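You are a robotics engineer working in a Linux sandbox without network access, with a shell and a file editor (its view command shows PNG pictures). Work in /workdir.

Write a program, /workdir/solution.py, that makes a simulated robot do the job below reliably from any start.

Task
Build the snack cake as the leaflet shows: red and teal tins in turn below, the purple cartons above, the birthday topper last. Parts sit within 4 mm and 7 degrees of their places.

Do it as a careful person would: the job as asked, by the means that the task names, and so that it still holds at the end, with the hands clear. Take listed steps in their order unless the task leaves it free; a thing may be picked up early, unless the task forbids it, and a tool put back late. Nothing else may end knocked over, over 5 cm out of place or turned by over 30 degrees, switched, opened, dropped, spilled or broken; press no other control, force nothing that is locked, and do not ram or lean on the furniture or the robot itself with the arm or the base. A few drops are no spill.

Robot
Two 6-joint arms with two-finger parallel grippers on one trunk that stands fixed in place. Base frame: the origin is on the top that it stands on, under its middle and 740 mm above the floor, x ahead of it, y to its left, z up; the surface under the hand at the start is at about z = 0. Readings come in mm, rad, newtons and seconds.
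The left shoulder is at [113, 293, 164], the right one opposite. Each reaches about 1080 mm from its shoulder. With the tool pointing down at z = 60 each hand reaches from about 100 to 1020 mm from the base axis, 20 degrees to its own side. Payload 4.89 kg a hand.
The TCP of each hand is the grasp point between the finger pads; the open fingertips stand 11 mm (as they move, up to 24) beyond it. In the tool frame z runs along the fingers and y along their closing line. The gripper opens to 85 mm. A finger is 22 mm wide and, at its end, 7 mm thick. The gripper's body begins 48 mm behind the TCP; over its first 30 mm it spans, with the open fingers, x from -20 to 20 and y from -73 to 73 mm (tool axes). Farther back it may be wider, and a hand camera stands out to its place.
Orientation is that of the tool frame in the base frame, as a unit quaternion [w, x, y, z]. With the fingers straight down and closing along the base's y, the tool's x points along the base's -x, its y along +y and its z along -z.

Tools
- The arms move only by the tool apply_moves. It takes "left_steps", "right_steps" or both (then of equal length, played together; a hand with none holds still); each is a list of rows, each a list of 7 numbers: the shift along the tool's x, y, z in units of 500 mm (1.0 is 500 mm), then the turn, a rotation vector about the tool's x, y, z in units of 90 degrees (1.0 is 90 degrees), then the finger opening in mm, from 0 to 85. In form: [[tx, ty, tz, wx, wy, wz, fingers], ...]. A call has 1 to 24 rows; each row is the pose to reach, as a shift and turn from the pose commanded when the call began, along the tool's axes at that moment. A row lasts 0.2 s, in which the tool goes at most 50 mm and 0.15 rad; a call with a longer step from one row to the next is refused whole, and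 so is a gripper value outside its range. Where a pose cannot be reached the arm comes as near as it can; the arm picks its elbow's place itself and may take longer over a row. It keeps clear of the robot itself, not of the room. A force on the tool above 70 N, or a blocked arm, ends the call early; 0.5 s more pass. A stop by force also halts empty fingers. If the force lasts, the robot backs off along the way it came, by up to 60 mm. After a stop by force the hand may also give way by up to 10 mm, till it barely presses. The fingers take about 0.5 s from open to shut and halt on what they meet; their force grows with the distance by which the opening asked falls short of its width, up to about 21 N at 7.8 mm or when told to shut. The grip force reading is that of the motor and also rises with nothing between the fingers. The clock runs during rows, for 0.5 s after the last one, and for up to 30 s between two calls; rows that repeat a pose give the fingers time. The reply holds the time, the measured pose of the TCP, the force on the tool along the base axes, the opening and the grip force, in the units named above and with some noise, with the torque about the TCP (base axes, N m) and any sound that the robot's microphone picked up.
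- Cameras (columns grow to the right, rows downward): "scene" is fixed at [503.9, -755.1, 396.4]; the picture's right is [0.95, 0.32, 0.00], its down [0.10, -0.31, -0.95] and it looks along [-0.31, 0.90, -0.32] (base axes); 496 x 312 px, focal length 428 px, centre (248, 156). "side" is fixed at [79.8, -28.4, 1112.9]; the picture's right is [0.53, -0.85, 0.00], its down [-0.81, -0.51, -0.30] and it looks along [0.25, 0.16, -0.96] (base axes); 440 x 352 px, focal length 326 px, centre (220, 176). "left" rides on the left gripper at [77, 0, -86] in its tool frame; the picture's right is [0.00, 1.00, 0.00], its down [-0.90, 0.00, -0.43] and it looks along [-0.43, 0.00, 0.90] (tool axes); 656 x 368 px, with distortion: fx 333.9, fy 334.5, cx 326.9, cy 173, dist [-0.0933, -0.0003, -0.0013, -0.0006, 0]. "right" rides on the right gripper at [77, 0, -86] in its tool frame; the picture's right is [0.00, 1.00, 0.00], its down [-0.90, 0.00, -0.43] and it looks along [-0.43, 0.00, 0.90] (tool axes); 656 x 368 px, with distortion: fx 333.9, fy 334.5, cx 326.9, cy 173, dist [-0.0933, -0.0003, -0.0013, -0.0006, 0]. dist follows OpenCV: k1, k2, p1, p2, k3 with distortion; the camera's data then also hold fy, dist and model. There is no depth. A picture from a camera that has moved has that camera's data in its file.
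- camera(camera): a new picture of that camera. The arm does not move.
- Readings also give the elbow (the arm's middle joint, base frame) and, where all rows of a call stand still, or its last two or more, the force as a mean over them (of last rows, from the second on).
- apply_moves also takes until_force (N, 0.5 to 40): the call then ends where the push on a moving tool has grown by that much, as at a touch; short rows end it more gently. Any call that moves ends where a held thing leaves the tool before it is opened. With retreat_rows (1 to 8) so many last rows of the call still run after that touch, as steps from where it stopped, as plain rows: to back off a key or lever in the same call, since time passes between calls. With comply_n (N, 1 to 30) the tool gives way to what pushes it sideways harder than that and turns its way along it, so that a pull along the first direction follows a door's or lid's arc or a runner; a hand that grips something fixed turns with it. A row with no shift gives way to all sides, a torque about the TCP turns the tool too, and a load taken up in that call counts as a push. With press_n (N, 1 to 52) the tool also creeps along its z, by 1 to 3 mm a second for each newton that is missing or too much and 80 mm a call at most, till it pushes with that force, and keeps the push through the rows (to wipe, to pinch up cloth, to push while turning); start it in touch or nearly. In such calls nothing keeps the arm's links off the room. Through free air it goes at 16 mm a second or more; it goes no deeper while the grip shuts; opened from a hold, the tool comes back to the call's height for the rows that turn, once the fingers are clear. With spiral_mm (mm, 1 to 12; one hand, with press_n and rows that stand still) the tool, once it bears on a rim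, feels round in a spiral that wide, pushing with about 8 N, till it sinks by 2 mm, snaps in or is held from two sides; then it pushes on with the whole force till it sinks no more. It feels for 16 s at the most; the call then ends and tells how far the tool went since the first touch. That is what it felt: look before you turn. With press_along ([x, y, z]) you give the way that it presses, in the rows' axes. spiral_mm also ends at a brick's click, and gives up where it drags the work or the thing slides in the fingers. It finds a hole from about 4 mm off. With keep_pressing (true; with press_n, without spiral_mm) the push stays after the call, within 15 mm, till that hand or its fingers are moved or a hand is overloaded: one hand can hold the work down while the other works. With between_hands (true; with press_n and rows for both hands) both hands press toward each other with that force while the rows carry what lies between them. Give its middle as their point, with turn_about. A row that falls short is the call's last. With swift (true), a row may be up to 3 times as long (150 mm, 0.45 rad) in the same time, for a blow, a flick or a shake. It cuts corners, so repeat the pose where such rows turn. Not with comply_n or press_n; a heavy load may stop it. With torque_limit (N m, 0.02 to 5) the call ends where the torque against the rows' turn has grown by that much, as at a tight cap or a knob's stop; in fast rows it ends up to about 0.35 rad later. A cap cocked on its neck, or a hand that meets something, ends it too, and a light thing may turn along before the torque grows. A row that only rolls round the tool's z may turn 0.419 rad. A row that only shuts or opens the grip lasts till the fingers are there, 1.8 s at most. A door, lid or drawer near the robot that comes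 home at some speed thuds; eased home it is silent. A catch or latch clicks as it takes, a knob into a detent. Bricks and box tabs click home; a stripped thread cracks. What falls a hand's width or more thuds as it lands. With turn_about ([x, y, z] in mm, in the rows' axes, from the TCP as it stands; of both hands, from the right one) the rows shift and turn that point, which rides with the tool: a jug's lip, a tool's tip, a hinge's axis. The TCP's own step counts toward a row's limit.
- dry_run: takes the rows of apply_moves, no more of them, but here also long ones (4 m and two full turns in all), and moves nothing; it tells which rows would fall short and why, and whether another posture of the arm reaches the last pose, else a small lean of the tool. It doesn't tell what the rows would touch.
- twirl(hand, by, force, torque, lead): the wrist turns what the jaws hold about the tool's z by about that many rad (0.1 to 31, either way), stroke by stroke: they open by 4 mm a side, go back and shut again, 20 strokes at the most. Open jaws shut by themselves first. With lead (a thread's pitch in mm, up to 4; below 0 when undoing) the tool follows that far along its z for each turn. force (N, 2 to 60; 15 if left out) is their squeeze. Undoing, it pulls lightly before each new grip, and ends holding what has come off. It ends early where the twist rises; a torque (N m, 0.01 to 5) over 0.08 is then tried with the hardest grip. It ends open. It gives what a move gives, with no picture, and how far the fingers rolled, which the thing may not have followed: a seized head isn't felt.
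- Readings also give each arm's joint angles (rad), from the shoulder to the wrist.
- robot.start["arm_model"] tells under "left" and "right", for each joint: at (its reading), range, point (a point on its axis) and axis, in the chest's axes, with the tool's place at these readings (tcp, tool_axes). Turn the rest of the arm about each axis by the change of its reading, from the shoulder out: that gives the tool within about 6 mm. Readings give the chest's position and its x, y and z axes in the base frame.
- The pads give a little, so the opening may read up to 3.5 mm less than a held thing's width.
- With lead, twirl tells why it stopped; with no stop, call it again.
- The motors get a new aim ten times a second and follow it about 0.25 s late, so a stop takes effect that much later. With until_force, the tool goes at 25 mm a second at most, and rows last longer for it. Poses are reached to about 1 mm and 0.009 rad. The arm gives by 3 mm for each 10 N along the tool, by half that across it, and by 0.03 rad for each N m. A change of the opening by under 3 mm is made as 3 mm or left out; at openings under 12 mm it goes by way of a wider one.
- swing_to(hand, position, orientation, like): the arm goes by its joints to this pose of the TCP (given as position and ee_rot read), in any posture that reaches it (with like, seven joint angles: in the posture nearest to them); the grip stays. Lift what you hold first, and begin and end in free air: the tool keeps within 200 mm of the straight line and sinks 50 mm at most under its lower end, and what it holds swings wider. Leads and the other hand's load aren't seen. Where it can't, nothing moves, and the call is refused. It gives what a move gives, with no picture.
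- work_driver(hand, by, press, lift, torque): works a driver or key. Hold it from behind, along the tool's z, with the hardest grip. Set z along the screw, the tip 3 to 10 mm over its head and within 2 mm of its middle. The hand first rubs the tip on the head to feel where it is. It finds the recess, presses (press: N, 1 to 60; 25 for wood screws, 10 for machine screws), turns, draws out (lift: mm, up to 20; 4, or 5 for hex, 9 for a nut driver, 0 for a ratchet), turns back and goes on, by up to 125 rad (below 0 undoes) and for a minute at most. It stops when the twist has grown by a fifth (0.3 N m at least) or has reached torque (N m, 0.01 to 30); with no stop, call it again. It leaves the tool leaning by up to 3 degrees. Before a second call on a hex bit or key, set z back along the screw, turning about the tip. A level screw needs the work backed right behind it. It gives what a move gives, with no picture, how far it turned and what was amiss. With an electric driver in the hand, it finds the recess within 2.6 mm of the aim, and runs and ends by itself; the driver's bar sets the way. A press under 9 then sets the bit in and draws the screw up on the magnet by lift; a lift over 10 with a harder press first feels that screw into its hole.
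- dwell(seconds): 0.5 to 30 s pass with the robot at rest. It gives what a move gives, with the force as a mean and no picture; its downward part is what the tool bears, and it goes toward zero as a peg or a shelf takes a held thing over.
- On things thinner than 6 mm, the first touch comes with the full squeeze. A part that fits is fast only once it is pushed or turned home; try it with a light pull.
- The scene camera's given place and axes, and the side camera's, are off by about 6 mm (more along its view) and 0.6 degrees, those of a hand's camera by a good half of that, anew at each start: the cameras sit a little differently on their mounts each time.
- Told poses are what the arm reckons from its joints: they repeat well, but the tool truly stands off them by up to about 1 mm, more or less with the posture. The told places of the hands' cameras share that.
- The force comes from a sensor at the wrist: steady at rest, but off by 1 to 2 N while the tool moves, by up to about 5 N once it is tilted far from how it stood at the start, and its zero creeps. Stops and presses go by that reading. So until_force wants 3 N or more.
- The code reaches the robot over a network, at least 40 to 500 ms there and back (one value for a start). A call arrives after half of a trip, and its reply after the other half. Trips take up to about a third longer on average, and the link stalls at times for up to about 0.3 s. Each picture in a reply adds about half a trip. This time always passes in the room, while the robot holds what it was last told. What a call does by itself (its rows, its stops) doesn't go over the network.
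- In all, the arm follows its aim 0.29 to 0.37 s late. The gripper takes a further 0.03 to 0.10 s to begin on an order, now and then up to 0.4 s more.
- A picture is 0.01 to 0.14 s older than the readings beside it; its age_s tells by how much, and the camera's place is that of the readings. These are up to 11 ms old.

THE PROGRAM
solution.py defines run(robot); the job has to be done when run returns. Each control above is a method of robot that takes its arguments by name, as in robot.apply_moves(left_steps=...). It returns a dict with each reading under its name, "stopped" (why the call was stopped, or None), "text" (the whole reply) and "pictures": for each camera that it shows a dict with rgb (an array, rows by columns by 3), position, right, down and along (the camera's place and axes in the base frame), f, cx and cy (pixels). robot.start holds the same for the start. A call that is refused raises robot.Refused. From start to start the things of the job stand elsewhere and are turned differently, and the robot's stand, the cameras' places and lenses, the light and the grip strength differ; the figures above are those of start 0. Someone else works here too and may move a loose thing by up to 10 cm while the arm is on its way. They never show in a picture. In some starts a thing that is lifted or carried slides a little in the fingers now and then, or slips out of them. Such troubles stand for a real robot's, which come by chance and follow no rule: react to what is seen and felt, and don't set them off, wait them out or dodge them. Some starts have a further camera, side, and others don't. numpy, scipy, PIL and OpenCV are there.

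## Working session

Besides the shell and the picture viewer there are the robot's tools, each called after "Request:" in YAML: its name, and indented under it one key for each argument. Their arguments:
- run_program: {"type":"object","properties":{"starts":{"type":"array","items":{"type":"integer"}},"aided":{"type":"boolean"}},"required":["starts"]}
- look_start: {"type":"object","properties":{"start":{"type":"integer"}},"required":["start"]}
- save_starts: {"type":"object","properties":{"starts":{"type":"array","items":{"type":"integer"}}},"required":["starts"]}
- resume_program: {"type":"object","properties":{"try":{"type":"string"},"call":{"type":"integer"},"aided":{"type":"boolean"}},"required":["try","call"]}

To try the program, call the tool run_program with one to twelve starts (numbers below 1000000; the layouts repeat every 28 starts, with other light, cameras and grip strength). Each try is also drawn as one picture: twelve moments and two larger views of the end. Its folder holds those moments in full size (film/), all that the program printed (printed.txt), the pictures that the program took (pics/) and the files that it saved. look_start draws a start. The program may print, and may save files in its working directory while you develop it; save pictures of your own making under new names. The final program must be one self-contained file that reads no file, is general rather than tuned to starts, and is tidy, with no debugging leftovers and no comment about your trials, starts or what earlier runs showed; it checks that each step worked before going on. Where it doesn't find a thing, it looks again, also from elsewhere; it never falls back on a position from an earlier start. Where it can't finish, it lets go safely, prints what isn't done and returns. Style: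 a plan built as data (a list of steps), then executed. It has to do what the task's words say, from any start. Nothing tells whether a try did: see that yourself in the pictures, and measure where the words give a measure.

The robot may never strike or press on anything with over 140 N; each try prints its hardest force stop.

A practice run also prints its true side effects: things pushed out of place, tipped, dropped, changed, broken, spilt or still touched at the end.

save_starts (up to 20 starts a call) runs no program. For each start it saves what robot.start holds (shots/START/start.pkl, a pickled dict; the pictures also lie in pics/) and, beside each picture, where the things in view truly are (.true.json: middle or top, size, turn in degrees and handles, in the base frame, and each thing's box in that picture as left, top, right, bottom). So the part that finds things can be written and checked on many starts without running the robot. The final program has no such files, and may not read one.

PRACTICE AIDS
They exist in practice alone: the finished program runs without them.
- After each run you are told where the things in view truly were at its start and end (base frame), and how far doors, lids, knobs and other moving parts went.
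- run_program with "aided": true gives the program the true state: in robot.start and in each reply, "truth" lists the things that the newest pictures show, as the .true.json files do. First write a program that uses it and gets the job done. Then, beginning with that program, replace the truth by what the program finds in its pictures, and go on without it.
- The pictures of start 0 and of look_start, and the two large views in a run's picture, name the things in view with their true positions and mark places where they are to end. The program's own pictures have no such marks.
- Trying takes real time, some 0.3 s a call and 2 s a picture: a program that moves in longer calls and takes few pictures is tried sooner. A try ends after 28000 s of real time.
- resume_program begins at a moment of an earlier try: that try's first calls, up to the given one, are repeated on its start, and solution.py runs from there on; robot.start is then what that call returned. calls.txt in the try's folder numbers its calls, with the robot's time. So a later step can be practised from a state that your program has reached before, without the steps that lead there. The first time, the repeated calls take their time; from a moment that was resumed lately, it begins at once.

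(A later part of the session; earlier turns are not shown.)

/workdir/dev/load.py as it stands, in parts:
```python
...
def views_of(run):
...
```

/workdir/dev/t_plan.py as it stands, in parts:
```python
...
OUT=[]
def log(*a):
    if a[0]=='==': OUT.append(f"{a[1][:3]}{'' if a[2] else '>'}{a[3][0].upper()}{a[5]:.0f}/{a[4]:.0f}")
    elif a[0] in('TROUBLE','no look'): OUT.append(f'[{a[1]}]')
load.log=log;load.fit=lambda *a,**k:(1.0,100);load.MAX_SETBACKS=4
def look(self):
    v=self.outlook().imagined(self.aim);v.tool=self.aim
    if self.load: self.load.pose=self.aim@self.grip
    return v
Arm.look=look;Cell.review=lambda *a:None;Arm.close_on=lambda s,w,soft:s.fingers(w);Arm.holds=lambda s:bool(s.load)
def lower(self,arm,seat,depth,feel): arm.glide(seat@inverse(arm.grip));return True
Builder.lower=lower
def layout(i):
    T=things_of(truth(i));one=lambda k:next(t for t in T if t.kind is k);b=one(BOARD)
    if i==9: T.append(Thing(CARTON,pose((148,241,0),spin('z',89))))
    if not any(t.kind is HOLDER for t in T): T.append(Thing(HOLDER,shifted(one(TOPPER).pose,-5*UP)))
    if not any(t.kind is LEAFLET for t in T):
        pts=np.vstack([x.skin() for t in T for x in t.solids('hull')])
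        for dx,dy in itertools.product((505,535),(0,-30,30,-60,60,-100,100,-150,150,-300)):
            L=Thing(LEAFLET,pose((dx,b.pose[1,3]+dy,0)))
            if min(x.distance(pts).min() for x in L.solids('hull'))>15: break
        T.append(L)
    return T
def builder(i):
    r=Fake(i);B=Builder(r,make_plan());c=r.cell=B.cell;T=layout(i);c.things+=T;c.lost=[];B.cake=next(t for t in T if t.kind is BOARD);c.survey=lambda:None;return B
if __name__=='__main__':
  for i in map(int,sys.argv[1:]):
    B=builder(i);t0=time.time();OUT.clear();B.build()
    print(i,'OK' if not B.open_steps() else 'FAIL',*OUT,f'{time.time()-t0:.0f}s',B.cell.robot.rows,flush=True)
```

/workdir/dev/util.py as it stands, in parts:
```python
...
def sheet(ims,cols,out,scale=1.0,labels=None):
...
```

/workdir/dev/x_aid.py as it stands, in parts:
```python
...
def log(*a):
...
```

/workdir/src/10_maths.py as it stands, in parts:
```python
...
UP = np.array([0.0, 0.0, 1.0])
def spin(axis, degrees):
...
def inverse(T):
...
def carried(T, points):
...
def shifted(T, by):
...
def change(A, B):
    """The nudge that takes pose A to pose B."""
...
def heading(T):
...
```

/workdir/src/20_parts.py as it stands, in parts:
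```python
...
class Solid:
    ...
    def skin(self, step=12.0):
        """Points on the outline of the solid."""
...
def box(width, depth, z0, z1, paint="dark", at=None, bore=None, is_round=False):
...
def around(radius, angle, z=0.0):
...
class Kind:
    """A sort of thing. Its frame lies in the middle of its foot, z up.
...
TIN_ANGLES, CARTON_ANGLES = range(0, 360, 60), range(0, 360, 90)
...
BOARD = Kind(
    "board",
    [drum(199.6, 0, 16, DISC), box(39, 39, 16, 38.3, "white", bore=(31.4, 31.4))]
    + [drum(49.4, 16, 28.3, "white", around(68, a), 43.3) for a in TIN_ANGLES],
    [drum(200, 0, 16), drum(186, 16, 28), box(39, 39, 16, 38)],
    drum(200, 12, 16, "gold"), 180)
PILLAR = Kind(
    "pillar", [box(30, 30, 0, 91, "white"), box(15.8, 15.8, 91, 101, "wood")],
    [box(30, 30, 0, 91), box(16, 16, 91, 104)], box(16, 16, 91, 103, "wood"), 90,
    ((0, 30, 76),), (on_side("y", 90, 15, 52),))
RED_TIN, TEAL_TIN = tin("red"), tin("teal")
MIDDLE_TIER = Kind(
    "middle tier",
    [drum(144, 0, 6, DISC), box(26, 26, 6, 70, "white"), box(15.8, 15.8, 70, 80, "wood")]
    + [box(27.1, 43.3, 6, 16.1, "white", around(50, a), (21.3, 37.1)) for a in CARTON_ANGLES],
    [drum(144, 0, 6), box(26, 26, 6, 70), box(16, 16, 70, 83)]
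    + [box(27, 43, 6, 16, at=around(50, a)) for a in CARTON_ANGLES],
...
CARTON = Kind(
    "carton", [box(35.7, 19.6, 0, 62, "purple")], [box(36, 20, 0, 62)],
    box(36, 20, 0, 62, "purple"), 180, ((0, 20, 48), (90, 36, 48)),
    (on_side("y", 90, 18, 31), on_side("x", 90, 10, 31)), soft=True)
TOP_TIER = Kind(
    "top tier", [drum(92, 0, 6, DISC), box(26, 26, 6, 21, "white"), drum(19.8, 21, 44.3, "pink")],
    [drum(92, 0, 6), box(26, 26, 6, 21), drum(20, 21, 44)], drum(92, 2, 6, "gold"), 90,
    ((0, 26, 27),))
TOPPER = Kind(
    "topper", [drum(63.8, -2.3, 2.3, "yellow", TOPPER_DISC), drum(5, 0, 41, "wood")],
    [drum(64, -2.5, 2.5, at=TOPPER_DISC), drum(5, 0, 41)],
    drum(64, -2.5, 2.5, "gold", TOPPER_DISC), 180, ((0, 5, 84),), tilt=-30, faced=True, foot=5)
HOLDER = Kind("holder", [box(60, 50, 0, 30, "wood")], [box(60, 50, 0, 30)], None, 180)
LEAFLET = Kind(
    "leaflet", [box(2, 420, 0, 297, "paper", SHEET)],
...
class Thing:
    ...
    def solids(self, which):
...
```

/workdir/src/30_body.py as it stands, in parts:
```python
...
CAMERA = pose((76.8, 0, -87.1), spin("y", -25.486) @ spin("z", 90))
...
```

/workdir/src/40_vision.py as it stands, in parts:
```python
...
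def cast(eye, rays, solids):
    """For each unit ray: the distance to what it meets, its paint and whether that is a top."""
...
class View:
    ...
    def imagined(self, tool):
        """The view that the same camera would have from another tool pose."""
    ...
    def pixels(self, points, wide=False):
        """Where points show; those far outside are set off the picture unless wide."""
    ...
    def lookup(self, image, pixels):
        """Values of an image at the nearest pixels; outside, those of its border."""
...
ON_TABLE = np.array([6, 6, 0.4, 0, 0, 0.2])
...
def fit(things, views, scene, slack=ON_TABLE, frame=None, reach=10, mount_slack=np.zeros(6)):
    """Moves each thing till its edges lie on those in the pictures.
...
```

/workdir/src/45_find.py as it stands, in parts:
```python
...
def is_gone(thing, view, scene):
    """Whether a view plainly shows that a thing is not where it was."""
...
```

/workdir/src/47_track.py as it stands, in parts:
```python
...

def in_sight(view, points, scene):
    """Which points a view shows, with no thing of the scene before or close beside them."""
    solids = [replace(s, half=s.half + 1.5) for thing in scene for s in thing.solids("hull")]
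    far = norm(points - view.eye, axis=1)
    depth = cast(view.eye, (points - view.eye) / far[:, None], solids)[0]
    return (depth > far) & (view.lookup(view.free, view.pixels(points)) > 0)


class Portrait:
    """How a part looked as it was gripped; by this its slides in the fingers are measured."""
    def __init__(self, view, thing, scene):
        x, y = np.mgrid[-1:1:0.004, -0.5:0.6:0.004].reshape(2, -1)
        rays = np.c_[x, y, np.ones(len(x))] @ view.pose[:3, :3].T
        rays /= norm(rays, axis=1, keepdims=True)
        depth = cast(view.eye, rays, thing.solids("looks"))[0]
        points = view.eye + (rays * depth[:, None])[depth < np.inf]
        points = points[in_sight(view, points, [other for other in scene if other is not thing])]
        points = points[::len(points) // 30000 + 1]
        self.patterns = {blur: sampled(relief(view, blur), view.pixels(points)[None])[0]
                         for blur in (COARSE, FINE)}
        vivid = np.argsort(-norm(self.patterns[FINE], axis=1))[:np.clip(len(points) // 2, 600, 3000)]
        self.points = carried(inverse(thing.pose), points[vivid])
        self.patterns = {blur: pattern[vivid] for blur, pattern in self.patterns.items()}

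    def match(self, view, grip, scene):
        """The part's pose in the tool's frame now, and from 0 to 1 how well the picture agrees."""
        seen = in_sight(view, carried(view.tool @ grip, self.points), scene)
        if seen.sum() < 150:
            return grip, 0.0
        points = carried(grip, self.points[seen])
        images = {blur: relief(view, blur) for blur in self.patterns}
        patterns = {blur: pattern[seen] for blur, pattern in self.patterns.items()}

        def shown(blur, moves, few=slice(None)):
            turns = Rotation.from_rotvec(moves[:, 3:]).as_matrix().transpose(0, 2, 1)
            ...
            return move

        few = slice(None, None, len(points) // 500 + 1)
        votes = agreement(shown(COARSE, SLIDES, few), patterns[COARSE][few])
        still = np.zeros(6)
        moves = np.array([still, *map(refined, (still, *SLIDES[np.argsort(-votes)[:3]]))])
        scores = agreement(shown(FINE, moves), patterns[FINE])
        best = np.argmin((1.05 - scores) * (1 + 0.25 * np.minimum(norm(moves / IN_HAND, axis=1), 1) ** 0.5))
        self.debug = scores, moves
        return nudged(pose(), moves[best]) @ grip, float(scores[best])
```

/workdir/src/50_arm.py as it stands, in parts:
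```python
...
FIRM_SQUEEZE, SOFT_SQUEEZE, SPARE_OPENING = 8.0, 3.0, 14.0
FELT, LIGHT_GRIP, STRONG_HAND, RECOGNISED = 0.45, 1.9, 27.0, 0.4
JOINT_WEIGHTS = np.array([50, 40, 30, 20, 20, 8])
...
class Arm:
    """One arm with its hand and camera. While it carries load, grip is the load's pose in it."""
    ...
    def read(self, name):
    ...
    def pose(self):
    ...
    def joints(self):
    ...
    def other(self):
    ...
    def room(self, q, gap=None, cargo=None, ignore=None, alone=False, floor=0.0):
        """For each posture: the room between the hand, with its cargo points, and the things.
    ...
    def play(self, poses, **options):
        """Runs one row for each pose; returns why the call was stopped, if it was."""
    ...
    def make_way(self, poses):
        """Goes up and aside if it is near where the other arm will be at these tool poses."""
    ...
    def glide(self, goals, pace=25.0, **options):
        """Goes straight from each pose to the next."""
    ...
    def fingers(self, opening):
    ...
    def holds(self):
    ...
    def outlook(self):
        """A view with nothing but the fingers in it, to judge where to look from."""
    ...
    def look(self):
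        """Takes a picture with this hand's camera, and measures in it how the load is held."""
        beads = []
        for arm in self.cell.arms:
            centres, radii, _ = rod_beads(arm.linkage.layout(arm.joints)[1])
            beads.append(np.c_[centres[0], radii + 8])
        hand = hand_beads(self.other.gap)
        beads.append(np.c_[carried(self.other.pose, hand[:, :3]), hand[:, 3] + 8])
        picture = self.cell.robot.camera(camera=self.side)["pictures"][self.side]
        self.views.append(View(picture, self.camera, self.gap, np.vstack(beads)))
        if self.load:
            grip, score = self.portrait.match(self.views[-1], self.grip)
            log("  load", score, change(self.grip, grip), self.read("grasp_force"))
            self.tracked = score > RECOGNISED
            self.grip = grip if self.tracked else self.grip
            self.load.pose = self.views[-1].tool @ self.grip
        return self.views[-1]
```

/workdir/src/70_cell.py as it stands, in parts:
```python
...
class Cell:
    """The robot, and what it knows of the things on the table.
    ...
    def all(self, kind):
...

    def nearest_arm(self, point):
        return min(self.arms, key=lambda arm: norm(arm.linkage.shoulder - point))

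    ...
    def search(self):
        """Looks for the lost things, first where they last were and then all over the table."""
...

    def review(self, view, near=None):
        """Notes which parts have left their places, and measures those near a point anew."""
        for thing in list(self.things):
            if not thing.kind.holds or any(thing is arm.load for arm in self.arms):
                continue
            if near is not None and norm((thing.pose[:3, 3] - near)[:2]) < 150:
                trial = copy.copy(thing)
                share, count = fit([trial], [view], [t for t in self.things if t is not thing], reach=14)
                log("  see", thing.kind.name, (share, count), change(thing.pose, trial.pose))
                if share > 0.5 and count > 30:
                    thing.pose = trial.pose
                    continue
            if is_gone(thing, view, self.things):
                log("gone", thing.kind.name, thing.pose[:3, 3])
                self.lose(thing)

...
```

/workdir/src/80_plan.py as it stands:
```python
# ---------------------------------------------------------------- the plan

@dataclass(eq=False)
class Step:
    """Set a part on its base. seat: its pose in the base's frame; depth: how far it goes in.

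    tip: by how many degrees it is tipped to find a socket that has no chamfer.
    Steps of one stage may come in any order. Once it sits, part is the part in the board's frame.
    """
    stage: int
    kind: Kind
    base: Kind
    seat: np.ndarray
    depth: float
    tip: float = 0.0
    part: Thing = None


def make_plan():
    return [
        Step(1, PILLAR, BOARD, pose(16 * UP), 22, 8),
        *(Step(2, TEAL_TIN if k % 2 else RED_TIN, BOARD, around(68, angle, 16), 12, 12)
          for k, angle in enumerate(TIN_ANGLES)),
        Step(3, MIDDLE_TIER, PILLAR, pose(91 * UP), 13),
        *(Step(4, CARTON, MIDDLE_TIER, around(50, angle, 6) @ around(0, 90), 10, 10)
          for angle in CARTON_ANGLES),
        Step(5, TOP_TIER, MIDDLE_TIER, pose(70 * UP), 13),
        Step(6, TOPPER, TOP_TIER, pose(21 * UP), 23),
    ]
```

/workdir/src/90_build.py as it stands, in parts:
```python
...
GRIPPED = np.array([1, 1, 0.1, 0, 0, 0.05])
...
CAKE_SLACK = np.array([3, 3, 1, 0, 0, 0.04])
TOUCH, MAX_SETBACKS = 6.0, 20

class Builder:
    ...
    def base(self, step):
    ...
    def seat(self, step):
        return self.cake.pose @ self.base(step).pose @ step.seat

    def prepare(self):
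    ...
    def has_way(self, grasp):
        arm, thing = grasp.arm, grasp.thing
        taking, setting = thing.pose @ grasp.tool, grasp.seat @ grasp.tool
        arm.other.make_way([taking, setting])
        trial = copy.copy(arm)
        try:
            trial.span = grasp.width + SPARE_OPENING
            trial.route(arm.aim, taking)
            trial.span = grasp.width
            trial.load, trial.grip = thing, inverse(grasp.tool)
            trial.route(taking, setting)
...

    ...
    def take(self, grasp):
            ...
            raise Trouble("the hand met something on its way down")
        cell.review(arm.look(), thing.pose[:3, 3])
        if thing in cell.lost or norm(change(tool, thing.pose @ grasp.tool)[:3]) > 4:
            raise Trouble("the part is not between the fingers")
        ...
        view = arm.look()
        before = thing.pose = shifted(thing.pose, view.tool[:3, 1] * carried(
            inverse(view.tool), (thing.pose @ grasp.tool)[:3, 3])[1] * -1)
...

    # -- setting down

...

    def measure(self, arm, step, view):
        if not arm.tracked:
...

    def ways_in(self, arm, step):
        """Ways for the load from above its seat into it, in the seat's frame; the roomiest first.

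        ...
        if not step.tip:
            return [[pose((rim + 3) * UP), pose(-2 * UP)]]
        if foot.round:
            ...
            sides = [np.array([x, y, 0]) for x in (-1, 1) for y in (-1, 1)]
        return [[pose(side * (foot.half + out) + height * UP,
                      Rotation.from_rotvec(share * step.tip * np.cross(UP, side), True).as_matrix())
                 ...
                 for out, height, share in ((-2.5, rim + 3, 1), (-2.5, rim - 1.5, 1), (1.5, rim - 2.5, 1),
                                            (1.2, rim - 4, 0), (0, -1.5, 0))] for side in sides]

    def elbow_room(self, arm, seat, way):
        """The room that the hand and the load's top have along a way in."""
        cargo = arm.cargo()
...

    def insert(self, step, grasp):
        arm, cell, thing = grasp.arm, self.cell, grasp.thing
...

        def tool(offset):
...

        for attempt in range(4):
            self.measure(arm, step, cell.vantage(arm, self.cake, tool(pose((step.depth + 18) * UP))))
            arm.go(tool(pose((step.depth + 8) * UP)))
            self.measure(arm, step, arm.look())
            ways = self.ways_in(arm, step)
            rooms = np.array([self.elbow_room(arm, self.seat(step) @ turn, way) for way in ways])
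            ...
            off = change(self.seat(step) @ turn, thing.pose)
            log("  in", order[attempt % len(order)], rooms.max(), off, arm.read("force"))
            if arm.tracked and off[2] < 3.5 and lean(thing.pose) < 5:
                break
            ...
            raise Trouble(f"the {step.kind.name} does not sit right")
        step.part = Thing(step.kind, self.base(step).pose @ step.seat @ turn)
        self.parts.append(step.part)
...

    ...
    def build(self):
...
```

```bash
cd /workdir && python - <<'E'
def sub(f,a,b):
    s=open(f).read();assert s.count(a)==1,(f,a,s.count(a));open(f,'w').write(s.replace(a,b))
sub('src/47_track.py','        self.debug = scores, moves\n','')
sub('src/50_arm.py','self.portrait.match(self.views[-1], self.grip)','self.portrait.match(self.views[-1], self.grip, self.cell.besides(self.load))')
sub('src/50_arm.py','1.9, 27.0, 0.4','1.9, 27.0, 0.27')
sub('src/20_parts.py','''LEAFLET = Kind(''','''TOPPER_IN_HOLDER = replace(TOPPER, looks=TOPPER.looks + [box(60, 50, -5, 25, "wood")])
LEAFLET = Kind(''')
f='src/70_cell.py'
sub(f,'''    def nearest_arm(''','''    def besides(self, thing):
        return [other for other in self.things if other is not thing]

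    def nearest_arm(''')
sub(f,'''    def review(self''','''    def measure(self, thing, view, slack=ON_TABLE, reach=14):
        """Sets a standing thing's pose right, if a view shows it well enough."""
        holders = [holder for holder in self.all(HOLDER) if thing.kind is TOPPER
                   and norm(holder.pose[:3, 3] - thing.pose[:3, 3]) < 10]
        trial = Thing(TOPPER_IN_HOLDER if holders else thing.kind, thing.pose)
        scene = [other for other in self.besides(thing) if other not in holders]
        share, count = fit([trial], [view], scene, slack, reach=reach)
        log("  see", thing.kind.name, (share, count), change(thing.pose, trial.pose))
        if share < 0.5 * min(reach / 10, 1) or count < 30:
            return False
        for holder in holders:
            holder.pose = shifted(trial.pose, -TOPPER.foot * UP)
        thing.pose = trial.pose
        return True

    def review(self''')
s=open(f).read();a=s.index('            if near is not None and norm');b=s.index('            if is_gone(')
s=s[:a]+'''            if near is not None and norm((thing.pose[:3, 3] - near)[:2]) < 150 and self.measure(thing, view):
                continue
'''+s[b:];open(f,'w').write(s)
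f='src/90_build.py'
s=open(f).read();a=s.index('        before = thing.pose = shifted');b=s.index('    # -- setting down')
s=s[:a]+'''        across = carried(inverse(view.tool), (thing.pose @ grasp.tool)[:3, 3])[1]
        thing.pose = shifted(thing.pose, -across * view.tool[:3, 1])
        cell.measure(thing, view, GRIPPED, reach=5)
        log("  gripped", thing.pose[:3, 3], heading(thing.pose))
        arm.load, arm.grip = thing, inverse(view.tool) @ thing.pose
        arm.portrait = Portrait(view, thing, cell.things)

'''+s[b:]
s=s.replace('self.measure(arm, step','self.take_aim(arm, step').replace('def measure(self, arm','def take_aim(self, arm')
s=s.replace('return [[pose((rim + 3) * UP), pose(-2 * UP)]]','''along = (inverse(seat) @ arm.aim)[:3, 0] * (1, 1, 0)
            return [[pose(aside * along / norm(along) + height * UP) for height in (rim + 4, -3)]
                    for aside in (0, 2.5, -2.5, 5, -5)]''').replace('def ways_in(self, arm, step)','def ways_in(self, arm, step, seat)')
s=s.replace('''        return [[pose(side * (foot.half''','''        ways = [[pose(side * (foot.half''').replace('''(0, -1.5, 0))] for side in sides]
''','''(0, -1.5, 0))] for side in sides]
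        rooms = np.array([self.elbow_room(arm, seat, way) for way in ways])
        return [ways[k] for k in np.argsort(-rooms)[:max((rooms > 1).sum(), 1)]]
''')
a=s.index('            ways = self.ways_in');b=s.index('            arm.look()\n            off')
s=s[:a]+'''            ways = self.ways_in(arm, step, self.seat(step) @ turn)
            probe(self, arm, step, tool, attempt)
            arm.glide([tool(T) for T in ways[attempt % len(ways)]], 3, until_force=TOUCH)
'''+s[b:]
s=s.replace('log("  in", order[attempt % len(order)], rooms.max(), off,','log("  in", len(ways), off,').replace('range(4):\n            self.take','range(5):\n            self.take')
s=s.replace('self.base(step).pose @ step.seat @ turn)','self.base(step).pose @ step.seat)')
open(f,'w').write(s)
E
cat > dev/x_probe.py <<'E'
PROBED={}
def probe(self,arm,step,tool,attempt):
    k=step.kind.name[-3:];PROBED[k]=PROBED.get(k,0)+1
    if PROBED[k]>1 or attempt or not step.tip: return
    for d in ((1,0,0),(-1,0,0),(0,1,0),(0,-1,0)):
        o=[]
        for r in (0.8,1.4,2.0,2.8,4.0):
            P=lambda h:tool(pose(np.array(d)*r+h*UP))
            arm.glide([P(step.depth+3)],8)
            ok=arm.glide([P(step.depth-6)],1.5,until_force=3)
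            c=change(pose(),inverse(tool(pose())@arm.grip)@arm.pose@arm.grip)
            o.append('%.1f:%s%.1f'%(c[:3]@d,'' if ok else '!',c[2]))
            arm.glide([shifted(arm.aim,10*UP)],8)
        arm.look()
        log('PROBE',step.kind.name,d,*o)
E
cd dev && cat > a.py <<'E'
from load import *
A=views_of('/workdir/runs/038_start3')
for k in range(135,141):
    v=A[k];t=next(t for t in v.things if t.kind is TOPPER);T=Thing(TOPPER_IN_HOLDER,t.pose)
    print(k,fit([T],[v],[x for x in v.things if x.kind not in (TOPPER,HOLDER)],reach=14),T.pose[:3,3],heading(T.pose))
E
python a.py; cd ..; ./build.sh dev/x_aid.py dev/x_probe.py
```

```text
135 (0.9347826086956522, 184) [380.8  386.13   5.24] 72.41438939340655
136 (0.9053497942386831, 243) [380.81 386.25   5.44] 72.32672039406131
137 (0.9301075268817204, 186) [380.65 386.4    5.07] 72.44109680223895
138 (0.5585585585585585, 222) [382.79 392.28   5.17] 72.2956100400737
139 (0.9838709677419355, 186) [380.78 386.64   4.84] 72.46596539847185
140 (0.8588709677419355, 248) [380.88 386.42   5.22] 72.33263519685116
1782 solution.py
```

Request:
run_program:
  starts: [1,57]
  aided: true

```text
start 1: the program ran to its end; ended at 1110 s after 589 calls; force stops 0; side effects: none; picture: runs/039_start1/film.png
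truly, at the start (base frame, mm): round cake board middle [372.0, 93.0, 19.0], turned -147.0 degrees; square pillar middle [491.0, 276.0, 52.0], turned 25.0 degrees; red wafer roll tin middle [290.0, 319.0, 45.0], turned -23.0 degrees; teal wafer roll tin middle [327.0, 418.0, 45.0], turned -9.0 degrees; red wafer roll tin middle [207.0, 468.0, 45.0], turned 151.0 degrees; teal wafer roll tin middle [362.0, 527.0, 45.0], turned -22.0 degrees; red wafer roll tin middle [185.0, 162.0, 45.0], turned -161.0 degrees; teal wafer roll tin middle [384.0, 305.0, 45.0], turned 100.0 degrees; middle tier middle [396.0, -189.0, 42.0], turned -3.0 degrees; plum drop carton middle [129.0, 36.0, 31.0], turned 159.0 degrees; plum drop carton middle [100.0, -271.0, 31.0], turned 143.0 degrees; plum drop carton middle [105.0, -173.0, 31.0], turned 148.0 degrees; plum drop carton middle [250.0, -160.0, 31.0], turned -75.0 degrees; top tier middle [407.0, -347.0, 22.0], turned 96.0 degrees; birthday topper middle [428.0, 422.0, 57.0], turned -113.0 degrees; leaflet middle [624.0, 100.0, 133.0], turned -90.0 degrees
truly, at the end (base frame, mm): round cake board middle [372.0, 93.0, 19.0], turned -147.0 degrees; square pillar middle [372.0, 94.0, 68.0], turned 33.0 degrees; red wafer roll tin middle [315.0, 56.0, 61.0], turned -20.0 degrees; teal wafer roll tin middle [312.0, 124.0, 61.0], turned -6.0 degrees; red wafer roll tin middle [368.0, 161.0, 61.0], turned 109.0 degrees; teal wafer roll tin middle [376.0, 26.0, 61.0], turned -18.0 degrees; red wafer roll tin middle [432.0, 63.0, 61.0], turned -159.0 degrees; teal wafer roll tin middle [428.0, 131.0, 61.0], turned 103.0 degrees; middle tier middle [372.0, 93.0, 147.0], turned 33.0 degrees; plum drop carton middle [400.0, 52.0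, 142.0], turned -147.0 degrees; plum drop carton middle [344.0, 135.0, 142.0], turned 34.0 degrees; plum drop carton middle [330.0, 66.0, 142.0], turned 123.0 degrees; plum drop carton middle [414.0, 121.0, 142.0], turned -57.0 degrees; top tier middle [372.0, 93.0, 197.0], turned 123.0 degrees; birthday topper middle [372.0, 93.0, 247.0], turned -147.0 degrees; leaflet middle [624.0, 100.0, 133.0], turned -90.0 degrees
truly, parts that move: ceiling light switch rocker turns from -7 (shut) to 7 (open) degrees: 7 at the start, 7 to 7 on the way, 7 at the end

start 57: the program ran to its end; ended at 1045 s after 571 calls; force stops 0; side effects: none; picture: runs/039_start57/film.png
truly, at the start (base frame, mm): round cake board middle [372.0, 93.0, 19.0], turned -147.0 degrees; square pillar middle [491.0, 276.0, 52.0], turned 25.0 degrees; red wafer roll tin middle [290.0, 319.0, 45.0], turned -23.0 degrees; teal wafer roll tin middle [327.0, 418.0, 45.0], turned -9.0 degrees; red wafer roll tin middle [207.0, 468.0, 45.0], turned 151.0 degrees; teal wafer roll tin middle [362.0, 527.0, 45.0], turned -22.0 degrees; red wafer roll tin middle [185.0, 162.0, 45.0], turned -161.0 degrees; teal wafer roll tin middle [384.0, 305.0, 45.0], turned 100.0 degrees; middle tier middle [396.0, -189.0, 42.0], turned -3.0 degrees; plum drop carton middle [129.0, 36.0, 31.0], turned 159.0 degrees; plum drop carton middle [100.0, -271.0, 31.0], turned 143.0 degrees; plum drop carton middle [105.0, -173.0, 31.0], turned 148.0 degrees; plum drop carton middle [250.0, -160.0, 31.0], turned -75.0 degrees; top tier middle [407.0, -347.0, 22.0], turned 96.0 degrees; birthday topper middle [428.0, 422.0, 57.0], turned -113.0 degrees; ceiling light switch rocker middle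 [734.0, 500.0, 403.0], turned to 7.0 degrees (shut -7.0, open 7.0)
truly, at the end (base frame, mm): round cake board middle [373.0, 94.0, 19.0], turned -147.0 degrees; square pillar middle [373.0, 94.0, 68.0], turned 33.0 degrees; red wafer roll tin middle [316.0, 57.0, 61.0], turned -21.0 degrees; teal wafer roll tin middle [313.0, 125.0, 61.0], turned -5.0 degrees; red wafer roll tin middle [370.0, 162.0, 61.0], turned 111.0 degrees; teal wafer roll tin middle [377.0, 27.0, 61.0], turned -18.0 degrees; red wafer roll tin middle [434.0, 64.0, 61.0], turned -159.0 degrees; teal wafer roll tin middle [430.0, 131.0, 61.0], turned 108.0 degrees; middle tier middle [373.0, 94.0, 147.0], turned 35.0 degrees; plum drop carton middle [401.0, 53.0, 142.0], turned -145.0 degrees; plum drop carton middle [344.0, 135.0, 142.0], turned 35.0 degrees; plum drop carton middle [331.0, 66.0, 142.0], turned 125.0 degrees; plum drop carton middle [414.0, 122.0, 142.0], turned -55.0 degrees; top tier middle [373.0, 94.0, 197.0], turned 125.0 degrees; birthday topper middle [373.0, 94.0, 247.0], turned -144.0 degrees; leaflet middle [624.0, 100.0, 133.0], turned -90.0 degrees
truly, parts that move: ceiling light switch rocker turns from -7 (shut) to 7 (open) degrees: 7 at the start, 7 to 7 on the way, 7 at the end
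```

```bash
cd /workdir && cat > dev/sum.py <<'E'
import sys,glob,re
for d in sorted(sum((glob.glob(f'/workdir/runs/{int(a):03d}_*') if a.isdigit() else ['/workdir/runs/'+a] for a in sys.argv[1:]),[])):
    try: L=open(d+'/log.txt').read().split('\n')
    except OSError: print(d,'no log');continue
    o=[d.split('/')[-1]]
    for l in L:
        n=re.findall(r'#(\d+)',l);l=re.sub(r' ?#\d+','',l);w=l.split()
        if not w: continue
        if w[0]=='strength': o.append(l[9:])
        elif w[0]=='==': o.append(f"| {w[1][:3]}{w[2][:2] if w[1]=='top' else ''}{'' if w[-5]=='True' else '>'}{w[-4][0].upper()}{float(w[-2]):.0f}".replace('L0','L').replace('R0','R'))
        elif w[0]=='TROUBLE': o.append('['+l[8:70]+f' @{last}]')
        elif w[0]=='in':
            v=[float(x) for x in re.search(r'\[(.*?)\]',l)[1].split()]
            if v[2]>2 or max(map(abs,v[3:5]))>3: o.append(f'miss({v[2]:.0f},{max(map(abs,v[3:5])):.0f}d@{last})')
        elif w[0]=='load':
            v=[float(x) for x in re.search(r'\[(.*?)\]',l)[1].split()]
            if float(w[1])<.4 or max(map(abs,v))>2.5: o.append(f'~{w[1]}({v[0]:.0f},{v[1]:.0f},{v[2]:.0f},{max(map(abs,v[3:])):.0f}d)')
        elif w[0] in('PROBE','gone','Traceback','END') or 'Error' in w[0]: o.append('\n'*(w[0]=='PROBE')+l[:150])
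        if n: last=n[-1]
    print(*o)
E
python dev/sum.py 39
```

```text
039_start1 [18.1, 18.8] | pilL 
PROBE pillar 1/0/0 0.1:!17.7 0.8:!18.9 1.6:!19.6 3.5:!21.7 3.2:!21.7 
PROBE pillar -1/0/0 -0.0:15.8 0.3:!16.0 1.3:!19.3 2.3:!20.4 4.6:!21.6 
PROBE pillar 0/1/0 0.4:!18.0 0.8:!18.6 2.2:!20.2 3.4:!21.8 4.0:!21.5 
PROBE pillar 0/-1/0 0.6:!18.5 0.7:!18.7 1.4:!20.2 3.0:!21.5 4.4:!21.6 miss(18,0d@25) | redL 
PROBE red tin 1/0/0 1.5:6.0 1.5:!8.8 2.0:!9.6 2.8:!9.5 4.1:!11.6 ~0.96(-4,-0,0,3d) 
PROBE red tin -1/0/0 0.7:!9.7 1.4:6.3 2.1:6.4 2.5:6.3 3.3:!10.2 
PROBE red tin 0/1/0 0.7:6.0 0.8:!9.6 2.2:!9.6 2.6:!9.6 3.9:!11.6 
PROBE red tin 0/-1/0 0.8:6.0 1.8:!8.9 2.7:!10.2 1.9:!8.9 4.0:!11.2 | teaL | teaL | redL | redL30 | teaL | midR gone middle tier [ 397.79 -189.08    0.05] [a part has been moved @76] | midR | carL 
PROBE carton 1/0/0 1.5:4.7 1.6:4.5 2.4:!7.4 2.9:4.4 3.2:!7.3 
PROBE carton -1/0/0 1.0:!8.7 0.9:!8.5 2.9:!8.5 2.7:!8.1 3.7:!8.4 
PROBE carton 0/1/0 0.3:3.8 1.4:4.3 1.2:4.4 2.7:!8.0 3.8:!8.0 
PROBE carton 0/-1/0 1.1:!8.2 1.2:!8.3 1.8:!8.2 3.2:!7.9 3.9:!8.0 | carL | carR | carR30 ~0.00(0,0,0,0d) ~0.00(0,0,0,0d) ~0.00(0,0,0,0d) ~0.00(0,0,0,0d) ~0.00(0,0,0,0d) [the carton does not go into its place @127] | carL | toptiR | topL30
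039_start57 [21.1, 24.7] | pilL 
PROBE pillar 1/0/0 -0.2:!19.7 2.0:!21.9 2.1:!22.1 2.9:!22.0 4.4:!21.9 
PROBE pillar -1/0/0 1.2:16.4 1.4:16.1 2.0:!18.0 2.4:!18.5 3.4:!20.1 
PROBE pillar 0/1/0 0.3:!18.7 0.9:!19.8 1.5:!20.8 3.8:!21.8 3.7:!21.9 
PROBE pillar 0/-1/0 0.8:!19.7 1.7:!20.7 1.7:!19.8 2.7:!20.8 4.1:!22.0 | redL 
PROBE red tin 1/0/0 0.4:5.8 0.7:!9.9 2.2:!11.6 2.5:!11.6 4.3:!12.3 ~0.95(-3,-0,-0,3d) 
PROBE red tin -1/0/0 0.5:6.3 1.8:6.3 1.8:6.1 2.8:6.1 3.9:6.2 
PROBE red tin 0/1/0 0.6:!9.8 1.1:!11.8 2.2:!12.2 3.0:!11.8 4.1:!12.0 
PROBE red tin 0/-1/0 0.7:6.3 1.4:6.3 1.5:6.2 2.3:!10.0 4.4:!12.4 | teaL ~0.93(-0,-0,4,0d) | teaL | redL | redL30 | teaL | midR | carL 
PROBE carton 1/0/0 0.9:3.3 1.4:3.6 2.1:3.8 2.5:3.6 3.5:!7.6 
PROBE carton -1/0/0 0.6:!8.8 1.5:!8.4 1.7:!8.7 2.9:!8.2 4.1:!8.4 
PROBE carton 0/1/0 0.5:4.2 1.4:4.2 1.7:4.2 3.1:!8.6 4.2:!8.4 ~0.96(1,-0,-1,3d) 
PROBE carton 0/-1/0 1.2:!8.9 0.9:!8.5 1.9:!8.3 2.8:!8.1 3.5:!7.8 | carL | carR | carR30 ~0.00(0,0,0,0d) ~0.00(0,0,0,0d) ~0.00(0,0,0,0d) ~0.00(0,0,0,0d) ~0.00(0,0,0,0d) [the carton does not go into its place @122] ~0.98(-0,-0,3,4d) | carL | toptiR | topL30
```

```bash
cd /workdir/dev && cat > a.py <<'E'
from load import *
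for run in ('039_start1','039_start57','038_start3'):
    V=views_of('/workdir/runs/'+run);o=[]
    for k,v in enumerate(V):
        if v.load is not None and v.load.kind is CARTON and len(o)<5:
            b=next(t for t in v.things if t.kind is BOARD)
            if norm(b.pose[:2,3]-v.tool[:2,3])>120: continue
            T=Thing(MIDDLE_TIER,shifted(b.pose,107*UP));s=fit([T],[v],[v.load],np.array([2,2,3,.01,.01,.03]))
            o.append('%d: cake %.1f tier %.1f (%.2f)'%(k,b.pose[2,3],T.pose[2,3],s[0]))
    print(run,*o)
    print([round(next(t for t in v.things if t.kind is BOARD).pose[2,3],1) for v in V[20::8]])
V=views_of('/workdir/runs/039_start1');ks=[76,113,114,115]
sheet([V[k].rgb for k in ks],2,'/tmp/a.png',1,ks)
E
python a.py; grep -B3 -A6 "gone middle" ../runs/039_start1/log.txt; grep -A12 "carton True right.* 30.00" ../runs/039_start1/log.txt
```

```text
039_start1 88: cake -0.5 tier 106.0 (0.90) 89: cake -0.8 tier 105.4 (0.90) 90: cake -1.3 tier 105.8 (0.88) 91: cake -1.3 tier 105.7 (0.88) 92: cake -1.3 tier 105.9 (0.91)
[np.float64(0.4), np.float64(0.7), np.float64(0.5), np.float64(0.5), np.float64(-0.2), np.float64(0.6), np.float64(0.6), np.float64(0.3), np.float64(-0.5), np.float64(-1.3), np.float64(-1.3), np.float64(-0.9), np.float64(-1.5), np.float64(-1.4), np.float64(-1.4), np.float64(-1.3), np.float64(-1.5)]
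039_start57 83: cake 0.3 tier 105.2 (0.92) 84: cake -1.4 tier 105.2 (0.89) 85: cake -1.3 tier 105.4 (0.88) 86: cake -1.3 tier 105.3 (0.89) 87: cake -1.3 tier 105.4 (0.86)
[np.float64(0.1), np.float64(0.1), np.float64(-0.1), np.float64(0.2), np.float64(-0.2), np.float64(0.2), np.float64(0.0), np.float64(-0.0), np.float64(-1.4), np.float64(-1.3), np.float64(-1.6), np.float64(-1.2), np.float64(-1.5), np.float64(-1.5), np.float64(-2.0), np.float64(-2.0)]
038_start3 75: cake 0.3 tier 107.0 (0.79) 76: cake 0.1 tier 106.8 (0.82) 77: cake -0.0 tier 107.3 (0.77) 82: cake -0.0 tier 106.5 (0.72) 83: cake -0.2 tier 106.4 (0.71)
[np.float64(1.2), np.float64(1.1), np.float64(1.6), np.float64(1.4), np.float64(1.2), np.float64(1.0), np.float64(0.5), np.float64(0.1), np.float64(-0.4), np.float64(-0.1), np.float64(-0.6), np.float64(-1.1), np.float64(0.1), np.float64(-0.5), np.float64(-0.0), np.float64(0.1)]
  placed 0.73/202 [1.7 -0.3 -2.2 -0.0 -0.2 -0.0]
== middle tier True right 3.43 0.00 591.70 #76
  see middle tier 0.04/638 [-4.0 3.9 -0.0 0.0 0.0 9.9]
gone middle tier [ 397.79 -189.08    0.05]
TROUBLE a part has been moved #77
find middle tier 1.69 [ 472.8  -220.23   -0.01] 0.00
== middle tier True right 3.30 0.00 601.30 #78
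  see top tier 1.00/139 [0.3 -0.1 0.2 0.0 0.0 0.4]
  see middle tier 1.00/617 [-0.6 -0.3 0.3 0.0 0.0 -0.0] #79
  see top tier 0.91/180 [-0.4 0.2 -0.1 0.0 0.0 -0.2]
== carton True right 17.13 30.00 858.00 #110
  see carton 0.97/106 [-1.1 -0.8 0.0 0.0 0.0 -0.3] #111
  see carton 0.97/175 [0.0 0.0 0.6 0.0 0.0 0.1]
  touch 1.00 36.00 1.3
  gap 34.30 6.4 #112
  see carton 0.73/93 [-0.7 0.2 0.0 0.0 0.0 0.1]
  gripped [  99.44 -270.75    0.72] 142.79
  load 0.95 [0.0 0.0 0.0 0.0 0.0 0.0] 6.3 #113
  cake 0.62/647 [-0.3 0.9 -0.6 0.0 0.0 1.0]
  base 0.64/247 [0.1 0.1 -0.0 0.0 0.2 -0.6]
  load 0.93 [0.0 0.0 0.0 0.0 0.0 0.0] 5.6 #114
  cake 0.63/728 [-0.2 -0.1 0.1 0.0 0.0 0.0]
  base 0.63/283 [0.1 -0.0 0.0 -0.0 0.1 -0.2]
```

View /tmp/a.png

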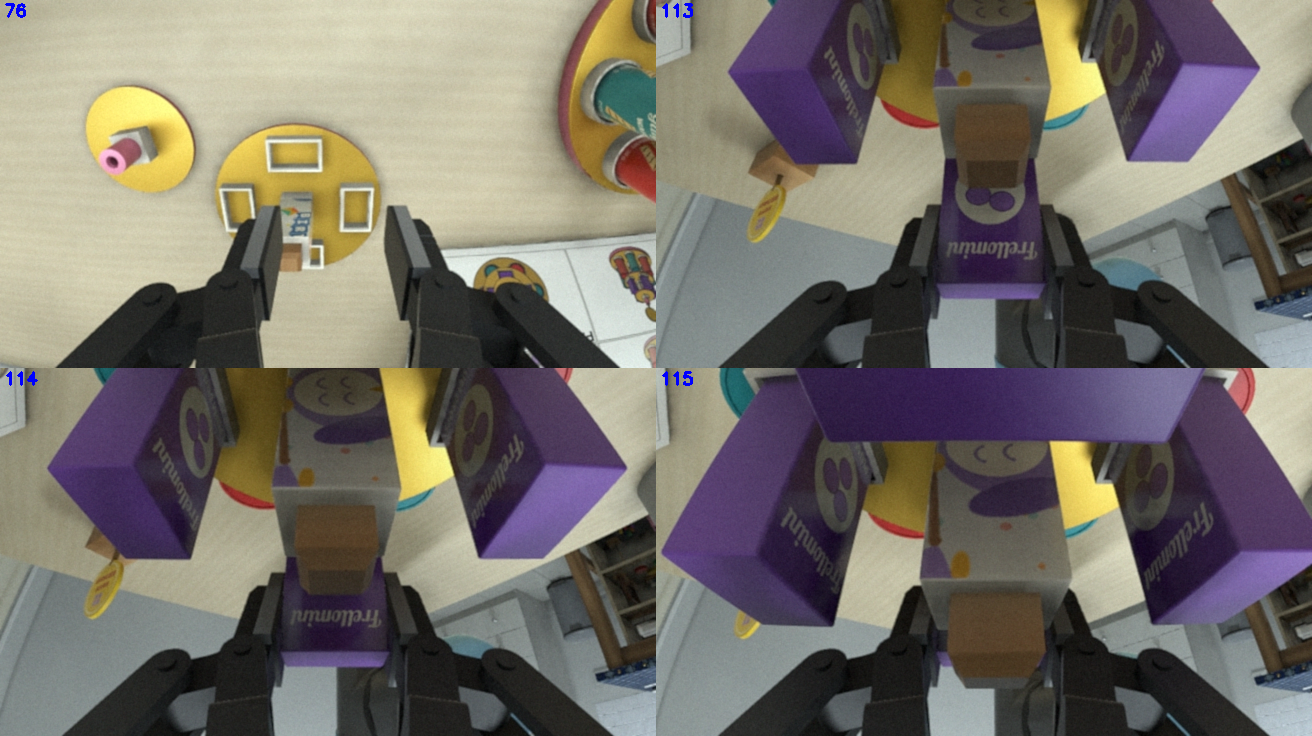

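```bash
cd /workdir && python - <<'E'
def sub(f,a,b):
    s=open(f).read();assert s.count(a)==1,(f,a,s.count(a));open(f,'w').write(s.replace(a,b))
open('src/80_plan.py','w').write('''# ---------------------------------------------------------------- the plan

@dataclass(eq=False)
class Step:
    """Set a part on its base. Steps of one stage may come in any order.

    seat: its pose in the base's frame; depth: how far it goes in;
    tip: by how many degrees it is tipped to find its socket, if it is too soft to feel for it;
    play: by how many degrees it can be turned in its seat;
    part: once it sits, the part in the board's frame.
    """
    stage: int
    kind: Kind
    base: Kind
    seat: np.ndarray
    depth: float
    tip: float = 0.0
    play: float = 0.0
    part: Thing = None


def make_plan():
    return [
        Step(1, PILLAR, BOARD, pose(16 * UP), depth=22),
        *(Step(2, TEAL_TIN if k % 2 else RED_TIN, BOARD, around(68, angle, 16), depth=10.5, tip=12)
          for k, angle in enumerate(TIN_ANGLES)),
        Step(3, MIDDLE_TIER, PILLAR, pose(89.2 * UP), depth=15, play=1.5),
        *(Step(4, CARTON, MIDDLE_TIER, around(50, angle, 6) @ around(0, 90), depth=10, tip=10)
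          for angle in CARTON_ANGLES),
        Step(5, TOP_TIER, MIDDLE_TIER, pose(70 * UP), depth=13, play=1.5),
        Step(6, TOPPER, TOP_TIER, pose(20 * UP), depth=24, play=10),
    ]
''')
f='src/90_build.py'
sub(f,'''        return self.cake.pose @ self.base(step).pose @ step.seat
''','''        """Where a step's part belongs; as far as its play allows, square with the board."""
        base = self.base(step).pose
        return self.cake.pose @ base @ step.seat @ around(0, -np.clip(heading(base), -step.play, step.play))
''')
sub(f,'self.base(step).pose @ step.seat)','inverse(self.cake.pose) @ self.seat(step))')
s=open(f).read();a=s.index('    def ways_in');b=s.index('    def insert');
s=s[:a]+'''    def tipped_ways(self, arm, step, seat):
        """Tool poses that bring a tipped load into its seat; the roomiest ways first.

        It dips its lowest corner into the socket, leans it on the wall and rights itself.
        """
        foot, rim, cargo = step.kind.hull[0], step.depth, arm.cargo()
        if foot.round:
            sides = [spin("z", angle)[:, 0] for angle in range(0, 360, 45)]
        else:
            sides = [np.array([x, y, 0]) for x in (-1, 1) for y in (-1, 1)]
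        stages = ((-2.5, rim + 4.5, 1), (-2.5, rim - 1.5, 1), (1.3, rim - 2.5, 1), (1, rim - 4, 0), (0, -1.5, 0))
        ways = [[seat @ pose(side * (foot.half + out) + height * UP,
                             Rotation.from_rotvec(share * step.tip * np.cross(UP, side), True).as_matrix())
                 @ pose(-side * foot.half) @ inverse(arm.grip) for out, height, share in stages]
                for side in sides]
        top = cargo[carried(inverse(arm.grip), cargo)[:, 2] > 30]
        rooms = np.array([arm.room(arm.linkage.joints(way[:3]), cargo=top).min() for way in ways])
        return [ways[k] for k in np.argsort(-rooms)[:max((rooms > 1).sum(), 1)]]

    def lower(self, arm, step, seat, attempt):
        """Brings the load from just above its seat down into it."""
        if step.tip:
            ways = self.tipped_ways(arm, step, seat)
            arm.glide(ways[attempt % len(ways)], 3, until_force=TOUCH)
            return
        seat = shifted(seat, (0, 0, 3, -3, 0)[attempt] * arm.aim[:3, 0] * (1, 1, 0))
        way = [shifted(seat, height * UP) @ inverse(arm.grip) for height in (step.depth + 4, -2.5)]
        arm.glide(way, 3, until_force=TOUCH)
        if (arm.pose @ arm.grip)[2, 3] - seat[2, 3] > SEATED and arm.holds():
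            down = [float(x) for x in arm.aim[:3, :3].T @ -UP]
            stopped = arm.play([arm.aim] * 3, press_n=TOUCH, spiral_mm=4, press_along=down)
            log("  spiral", change(seat, arm.pose @ arm.grip), stopped)

'''+s[b:]
a=s.index('            ways = self.ways_in');b=s.index('            arm.look()\n            off')
s=s[:a]+'            self.lower(arm, step, self.seat(step) @ turn, attempt)\n'+s[b:]
s=s.replace('log("  in", len(ways), off,','log("  in", off,').replace('off[2] < 3.5','off[2] < SEATED').replace('TOUCH, MAX_SETBACKS = 6.0, 20','TOUCH, SEATED, MAX_SETBACKS = 6.0, 3.5, 20')
s=s.replace('''        arm.other.make_way([taking, setting])
        trial''','''        upper = carried(grasp.seat, (thing.kind.holds[0][2] - 8) * UP[None])
        if not in_sight(arm.outlook().imagined(setting), upper, [self.cake], fingers=False).all():
            return False
        arm.other.make_way([taking, setting])
        trial''')
open(f,'w').write(s)
f='src/47_track.py'
sub(f,'''def in_sight(view, points, scene):
    """Which points a view shows, with no thing of the scene before or close beside them."""''','''def in_sight(eye, points, scene):
    """Which points have no thing of the scene before or close beside them."""''')
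sub(f,'''    far = norm(points - view.eye, axis=1)
    depth = cast(view.eye, (points - view.eye) / far[:, None], solids)[0]
    return (depth > far) & (view.lookup(view.free, view.pixels(points)) > 0)
''','''    far = norm(points - eye, axis=1)
    return cast(eye, (points - eye) / far[:, None], solids)[0] > far
''')
sub(f,'points = points[in_sight(view, points, [other for other in scene if other is not thing])]','points = points[in_sight(view.eye, points, scene) & (view.lookup(view.free, view.pixels(points)) > 0)]')
sub(f,'seen = in_sight(view, carried','seen = in_sight(view.eye, carried')
sub('src/90_build.py','in_sight(arm.outlook().imagined(setting), upper, [self.cake], fingers=False)','in_sight((setting @ CAMERA)[:3, 3], upper, [self.cake])')
sub('src/90_build.py','Portrait(view, thing, cell.things)','Portrait(view, thing, cell.besides(thing))')
f='dev/t_plan.py'
s=open(f).read();a=s.index('def look(self)');b=s.index('def layout')
s=s[:a]+'''def look(self):
    v=self.outlook().imagined(self.aim);v.tool=self.aim;self.tracked=True
    if self.load: self.load.pose=self.aim@self.grip
    return v
Arm.look=look;Cell.review=lambda *a:None;Arm.close_on=lambda s,w,soft:s.fingers(w);Arm.holds=lambda s:bool(s.load);Arm.gauge=lambda s:None;load.Portrait=lambda *a:None
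'''+s[b:]
s=s.replace("elif a[0] in('TROUBLE','no look')","elif a[0] in('TROUBLE','no look')").replace("B.build()\n","""
    try: B.build()
    except Trouble as e: OUT.append('RAISED '+str(e))
""").replace("OUT.clear();\n","OUT.clear()\n")
open(f,'w').write(s)
E
cd dev && cat > a.py <<'E'
from load import *
V=views_of('/workdir/runs/039_start1')+views_of('/workdir/runs/039_start57')[:50]
W=[v for v in V if (v.load is not None and v.load.kind in(RED_TIN,TEAL_TIN))][::2][:14]
for h in (87,88,89,90,91,92):
  for top in (101,):
    K=replace(PILLAR,looks=[box(30,30,0,h,'white'),box(15.8,15.8,h,top,'wood')]);r=[]
    for v in W:
        b=next(t for t in v.things if t.kind is BOARD);T=Thing(K,b.pose@pose(16*UP))
        s=fit([T],[v],[b,v.load],np.array([1,1,1e-3,.005,.005,.03]),reach=5);r.append(s)
    r=np.array(r);print(h,top,(r[:,0]*r[:,1]).sum()/r[:,1].sum(),r[:,1].sum())
E
python a.py; export OMP_NUM_THREADS=1; (python t_plan.py 2 5 6 9 11 > /tmp/p1.txt 2>&1 &) ; python t_plan.py 17 18 25 26 27 > /tmp/p2.txt 2>&1; sleep 45; cat /tmp/p1.txt /tmp/p2.txt
```

```text
87 101 0.5918234912394549 1541.0
88 101 0.706500328299409 1523.0
89 101 0.863102998696219 1534.0
90 101 0.9195552648790059 1529.0
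91 101 0.8906048906048906 1554.0
92 101 0.6798469387755102 1568.0
2 FAIL pilL0/3 redL0/2 teaL0/3 teaL0/3 redL0/3 [the left arm has no free place to go] [the left arm has no free place to go] [the left arm has no free place to go] [the left arm has no free place to go] 124s 618
5 FAIL pilL15/7 teaL0/3 redR0/3 redL0/3 teaL0/3 teaL0/3 redL15/10 midR0/3 carR0/3 carR0/3 carR30/14 top>R0/5 top>L0/5 top>L0/5 top>L0/5 30s 1756
6 FAIL pilL0/4 redL0/3 teaL0/3 teaL0/3 redL0/3 redL30/12 teaL0/4 [the left arm can't reach] teaL0/4 [the left arm can't reach] teaL0/4 [the left arm can't reach] teaL0/4 [the left arm can't reach] 15s 1093
9 FAIL pilL15/7 redL15/7 teaL0/4 teaL0/3 redL0/4 teaL30/11 [no arm can bring the red tin to its place] [no arm can bring the red tin to its place] [no arm can bring the red tin to its place] [no arm can bring the red tin to its place] 8s 748
11 FAIL [no arm can bring the pillar to its place] [no arm can bring the pillar to its place] [no arm can bring the pillar to its place] [no arm can bring the pillar to its place] 8s 185
17 FAIL tea>L45/17 pilL0/3 teaR0/3 redL0/3 redL0/3 teaL0/3 teaL15/7 redL0/4 midR0/3 carL0/3 carL0/4 carR0/4 [no arm can bring the carton to its place] [no arm can bring the carton to its place] [no arm can bring the carton to its place] 47s 1421
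18 FAIL pilL15/7 teaL0/3 redL0/3 redL0/3 teaL0/4 [the left arm can't reach] teaL0/3 [the left arm can't reach] teaL0/3 [the left arm can't reach] teaL0/3 [the left arm can't reach] 12s 857
25 FAIL pilL0/3 teaL0/2 redL0/3 redL0/3 teaL0/3 teaL0/3 redL0/4 midR0/3 carR0/3 carL0/3 carR15/9 [no arm can bring the carton to its place] [no arm can bring the carton to its place] [no arm can bring the carton to its place] [no arm can bring the carton to its place] 27s 1281
26 OK pilL0/3 redL0/2 teaL0/2 teaL0/3 redL0/3 redL15/8 teaL0/4 midR0/3 carR0/4 carR15/8 carR45/19 car>L0/5 carR0/3 topR0/6 topL30/5 43s 1794
27 FAIL RAISED the left arm has no free place to go 23s 65
```

```bash
cd /workdir && sed -i 's/box(30, 30, 0, 91, "white"), box(15.8, 15.8, 91, 101, "wood")/box(30, 30, 0, 90, "white"), box(15.8, 15.8, 90, 101, "wood")/; s/\[box(30, 30, 0, 91), box(16, 16, 91, 104)\], box(16, 16, 91, 103/[box(30, 30, 0, 90), box(16, 16, 90, 104)], box(16, 16, 90, 103/' src/20_parts.py && sed -i 's/pose(89.2 \* UP), depth=15/pose(89.7 * UP), depth=14/; s/pose(70 \* UP)/pose(69.6 * UP)/' src/80_plan.py && cd dev && cat > plot.py <<'E'
from t_plan import *
COL={'red':(220,40,40),'tea':(0,150,160),'car':(130,50,190),'pil':(120,120,120),'boa':(220,180,40),'cak':(220,180,40),'mid':(240,150,40),'top':(240,100,160),'hol':(140,90,40),'lea':(150,150,255),'mas':(0,0,0)}
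def draw(things,arms=(),title=''):
    im=np.full((430,620,3),255,np.uint8);px=lambda p:(np.c_[(750-p[:,1])*.45,(720-p[:,0])*.45]).astype(np.int32)
    for t in things:
        for s in t.solids('hull'): cv2.polylines(im,[cv2.convexHull(px(s.skin()))],True,COL.get(t.kind.name[:3],(0,0,0)),2)
    for a in arms:
        c=px(a.linkage.shoulder[None])[0];cv2.circle(im,c,int(93*.45),(0,0,0),1);cv2.circle(im,c,int(200*.45),(200,200,200),1)
        rods=a.linkage.layout(a.joints)[1][0]
        for r in rods: cv2.polylines(im,[px(r)],False,(0,0,255),1)
        cv2.circle(im,px(rods[1][:1])[0],int(87*.45),(0,0,255),1)
    cv2.putText(im,title,(30,420),0,.6,(0,0,0),1);return im
if __name__=='__main__':
    L=list(map(int,sys.argv[1:]));ims=[]
    for i in L:
        B=builder(i);ims.append(draw(B.cell.things,B.cell.arms))
    sheet(ims,3,'/tmp/a.png',1,L)
E
python plot.py 2 5 6 9 11 17 18 25 27
```

```text
(no output)
```

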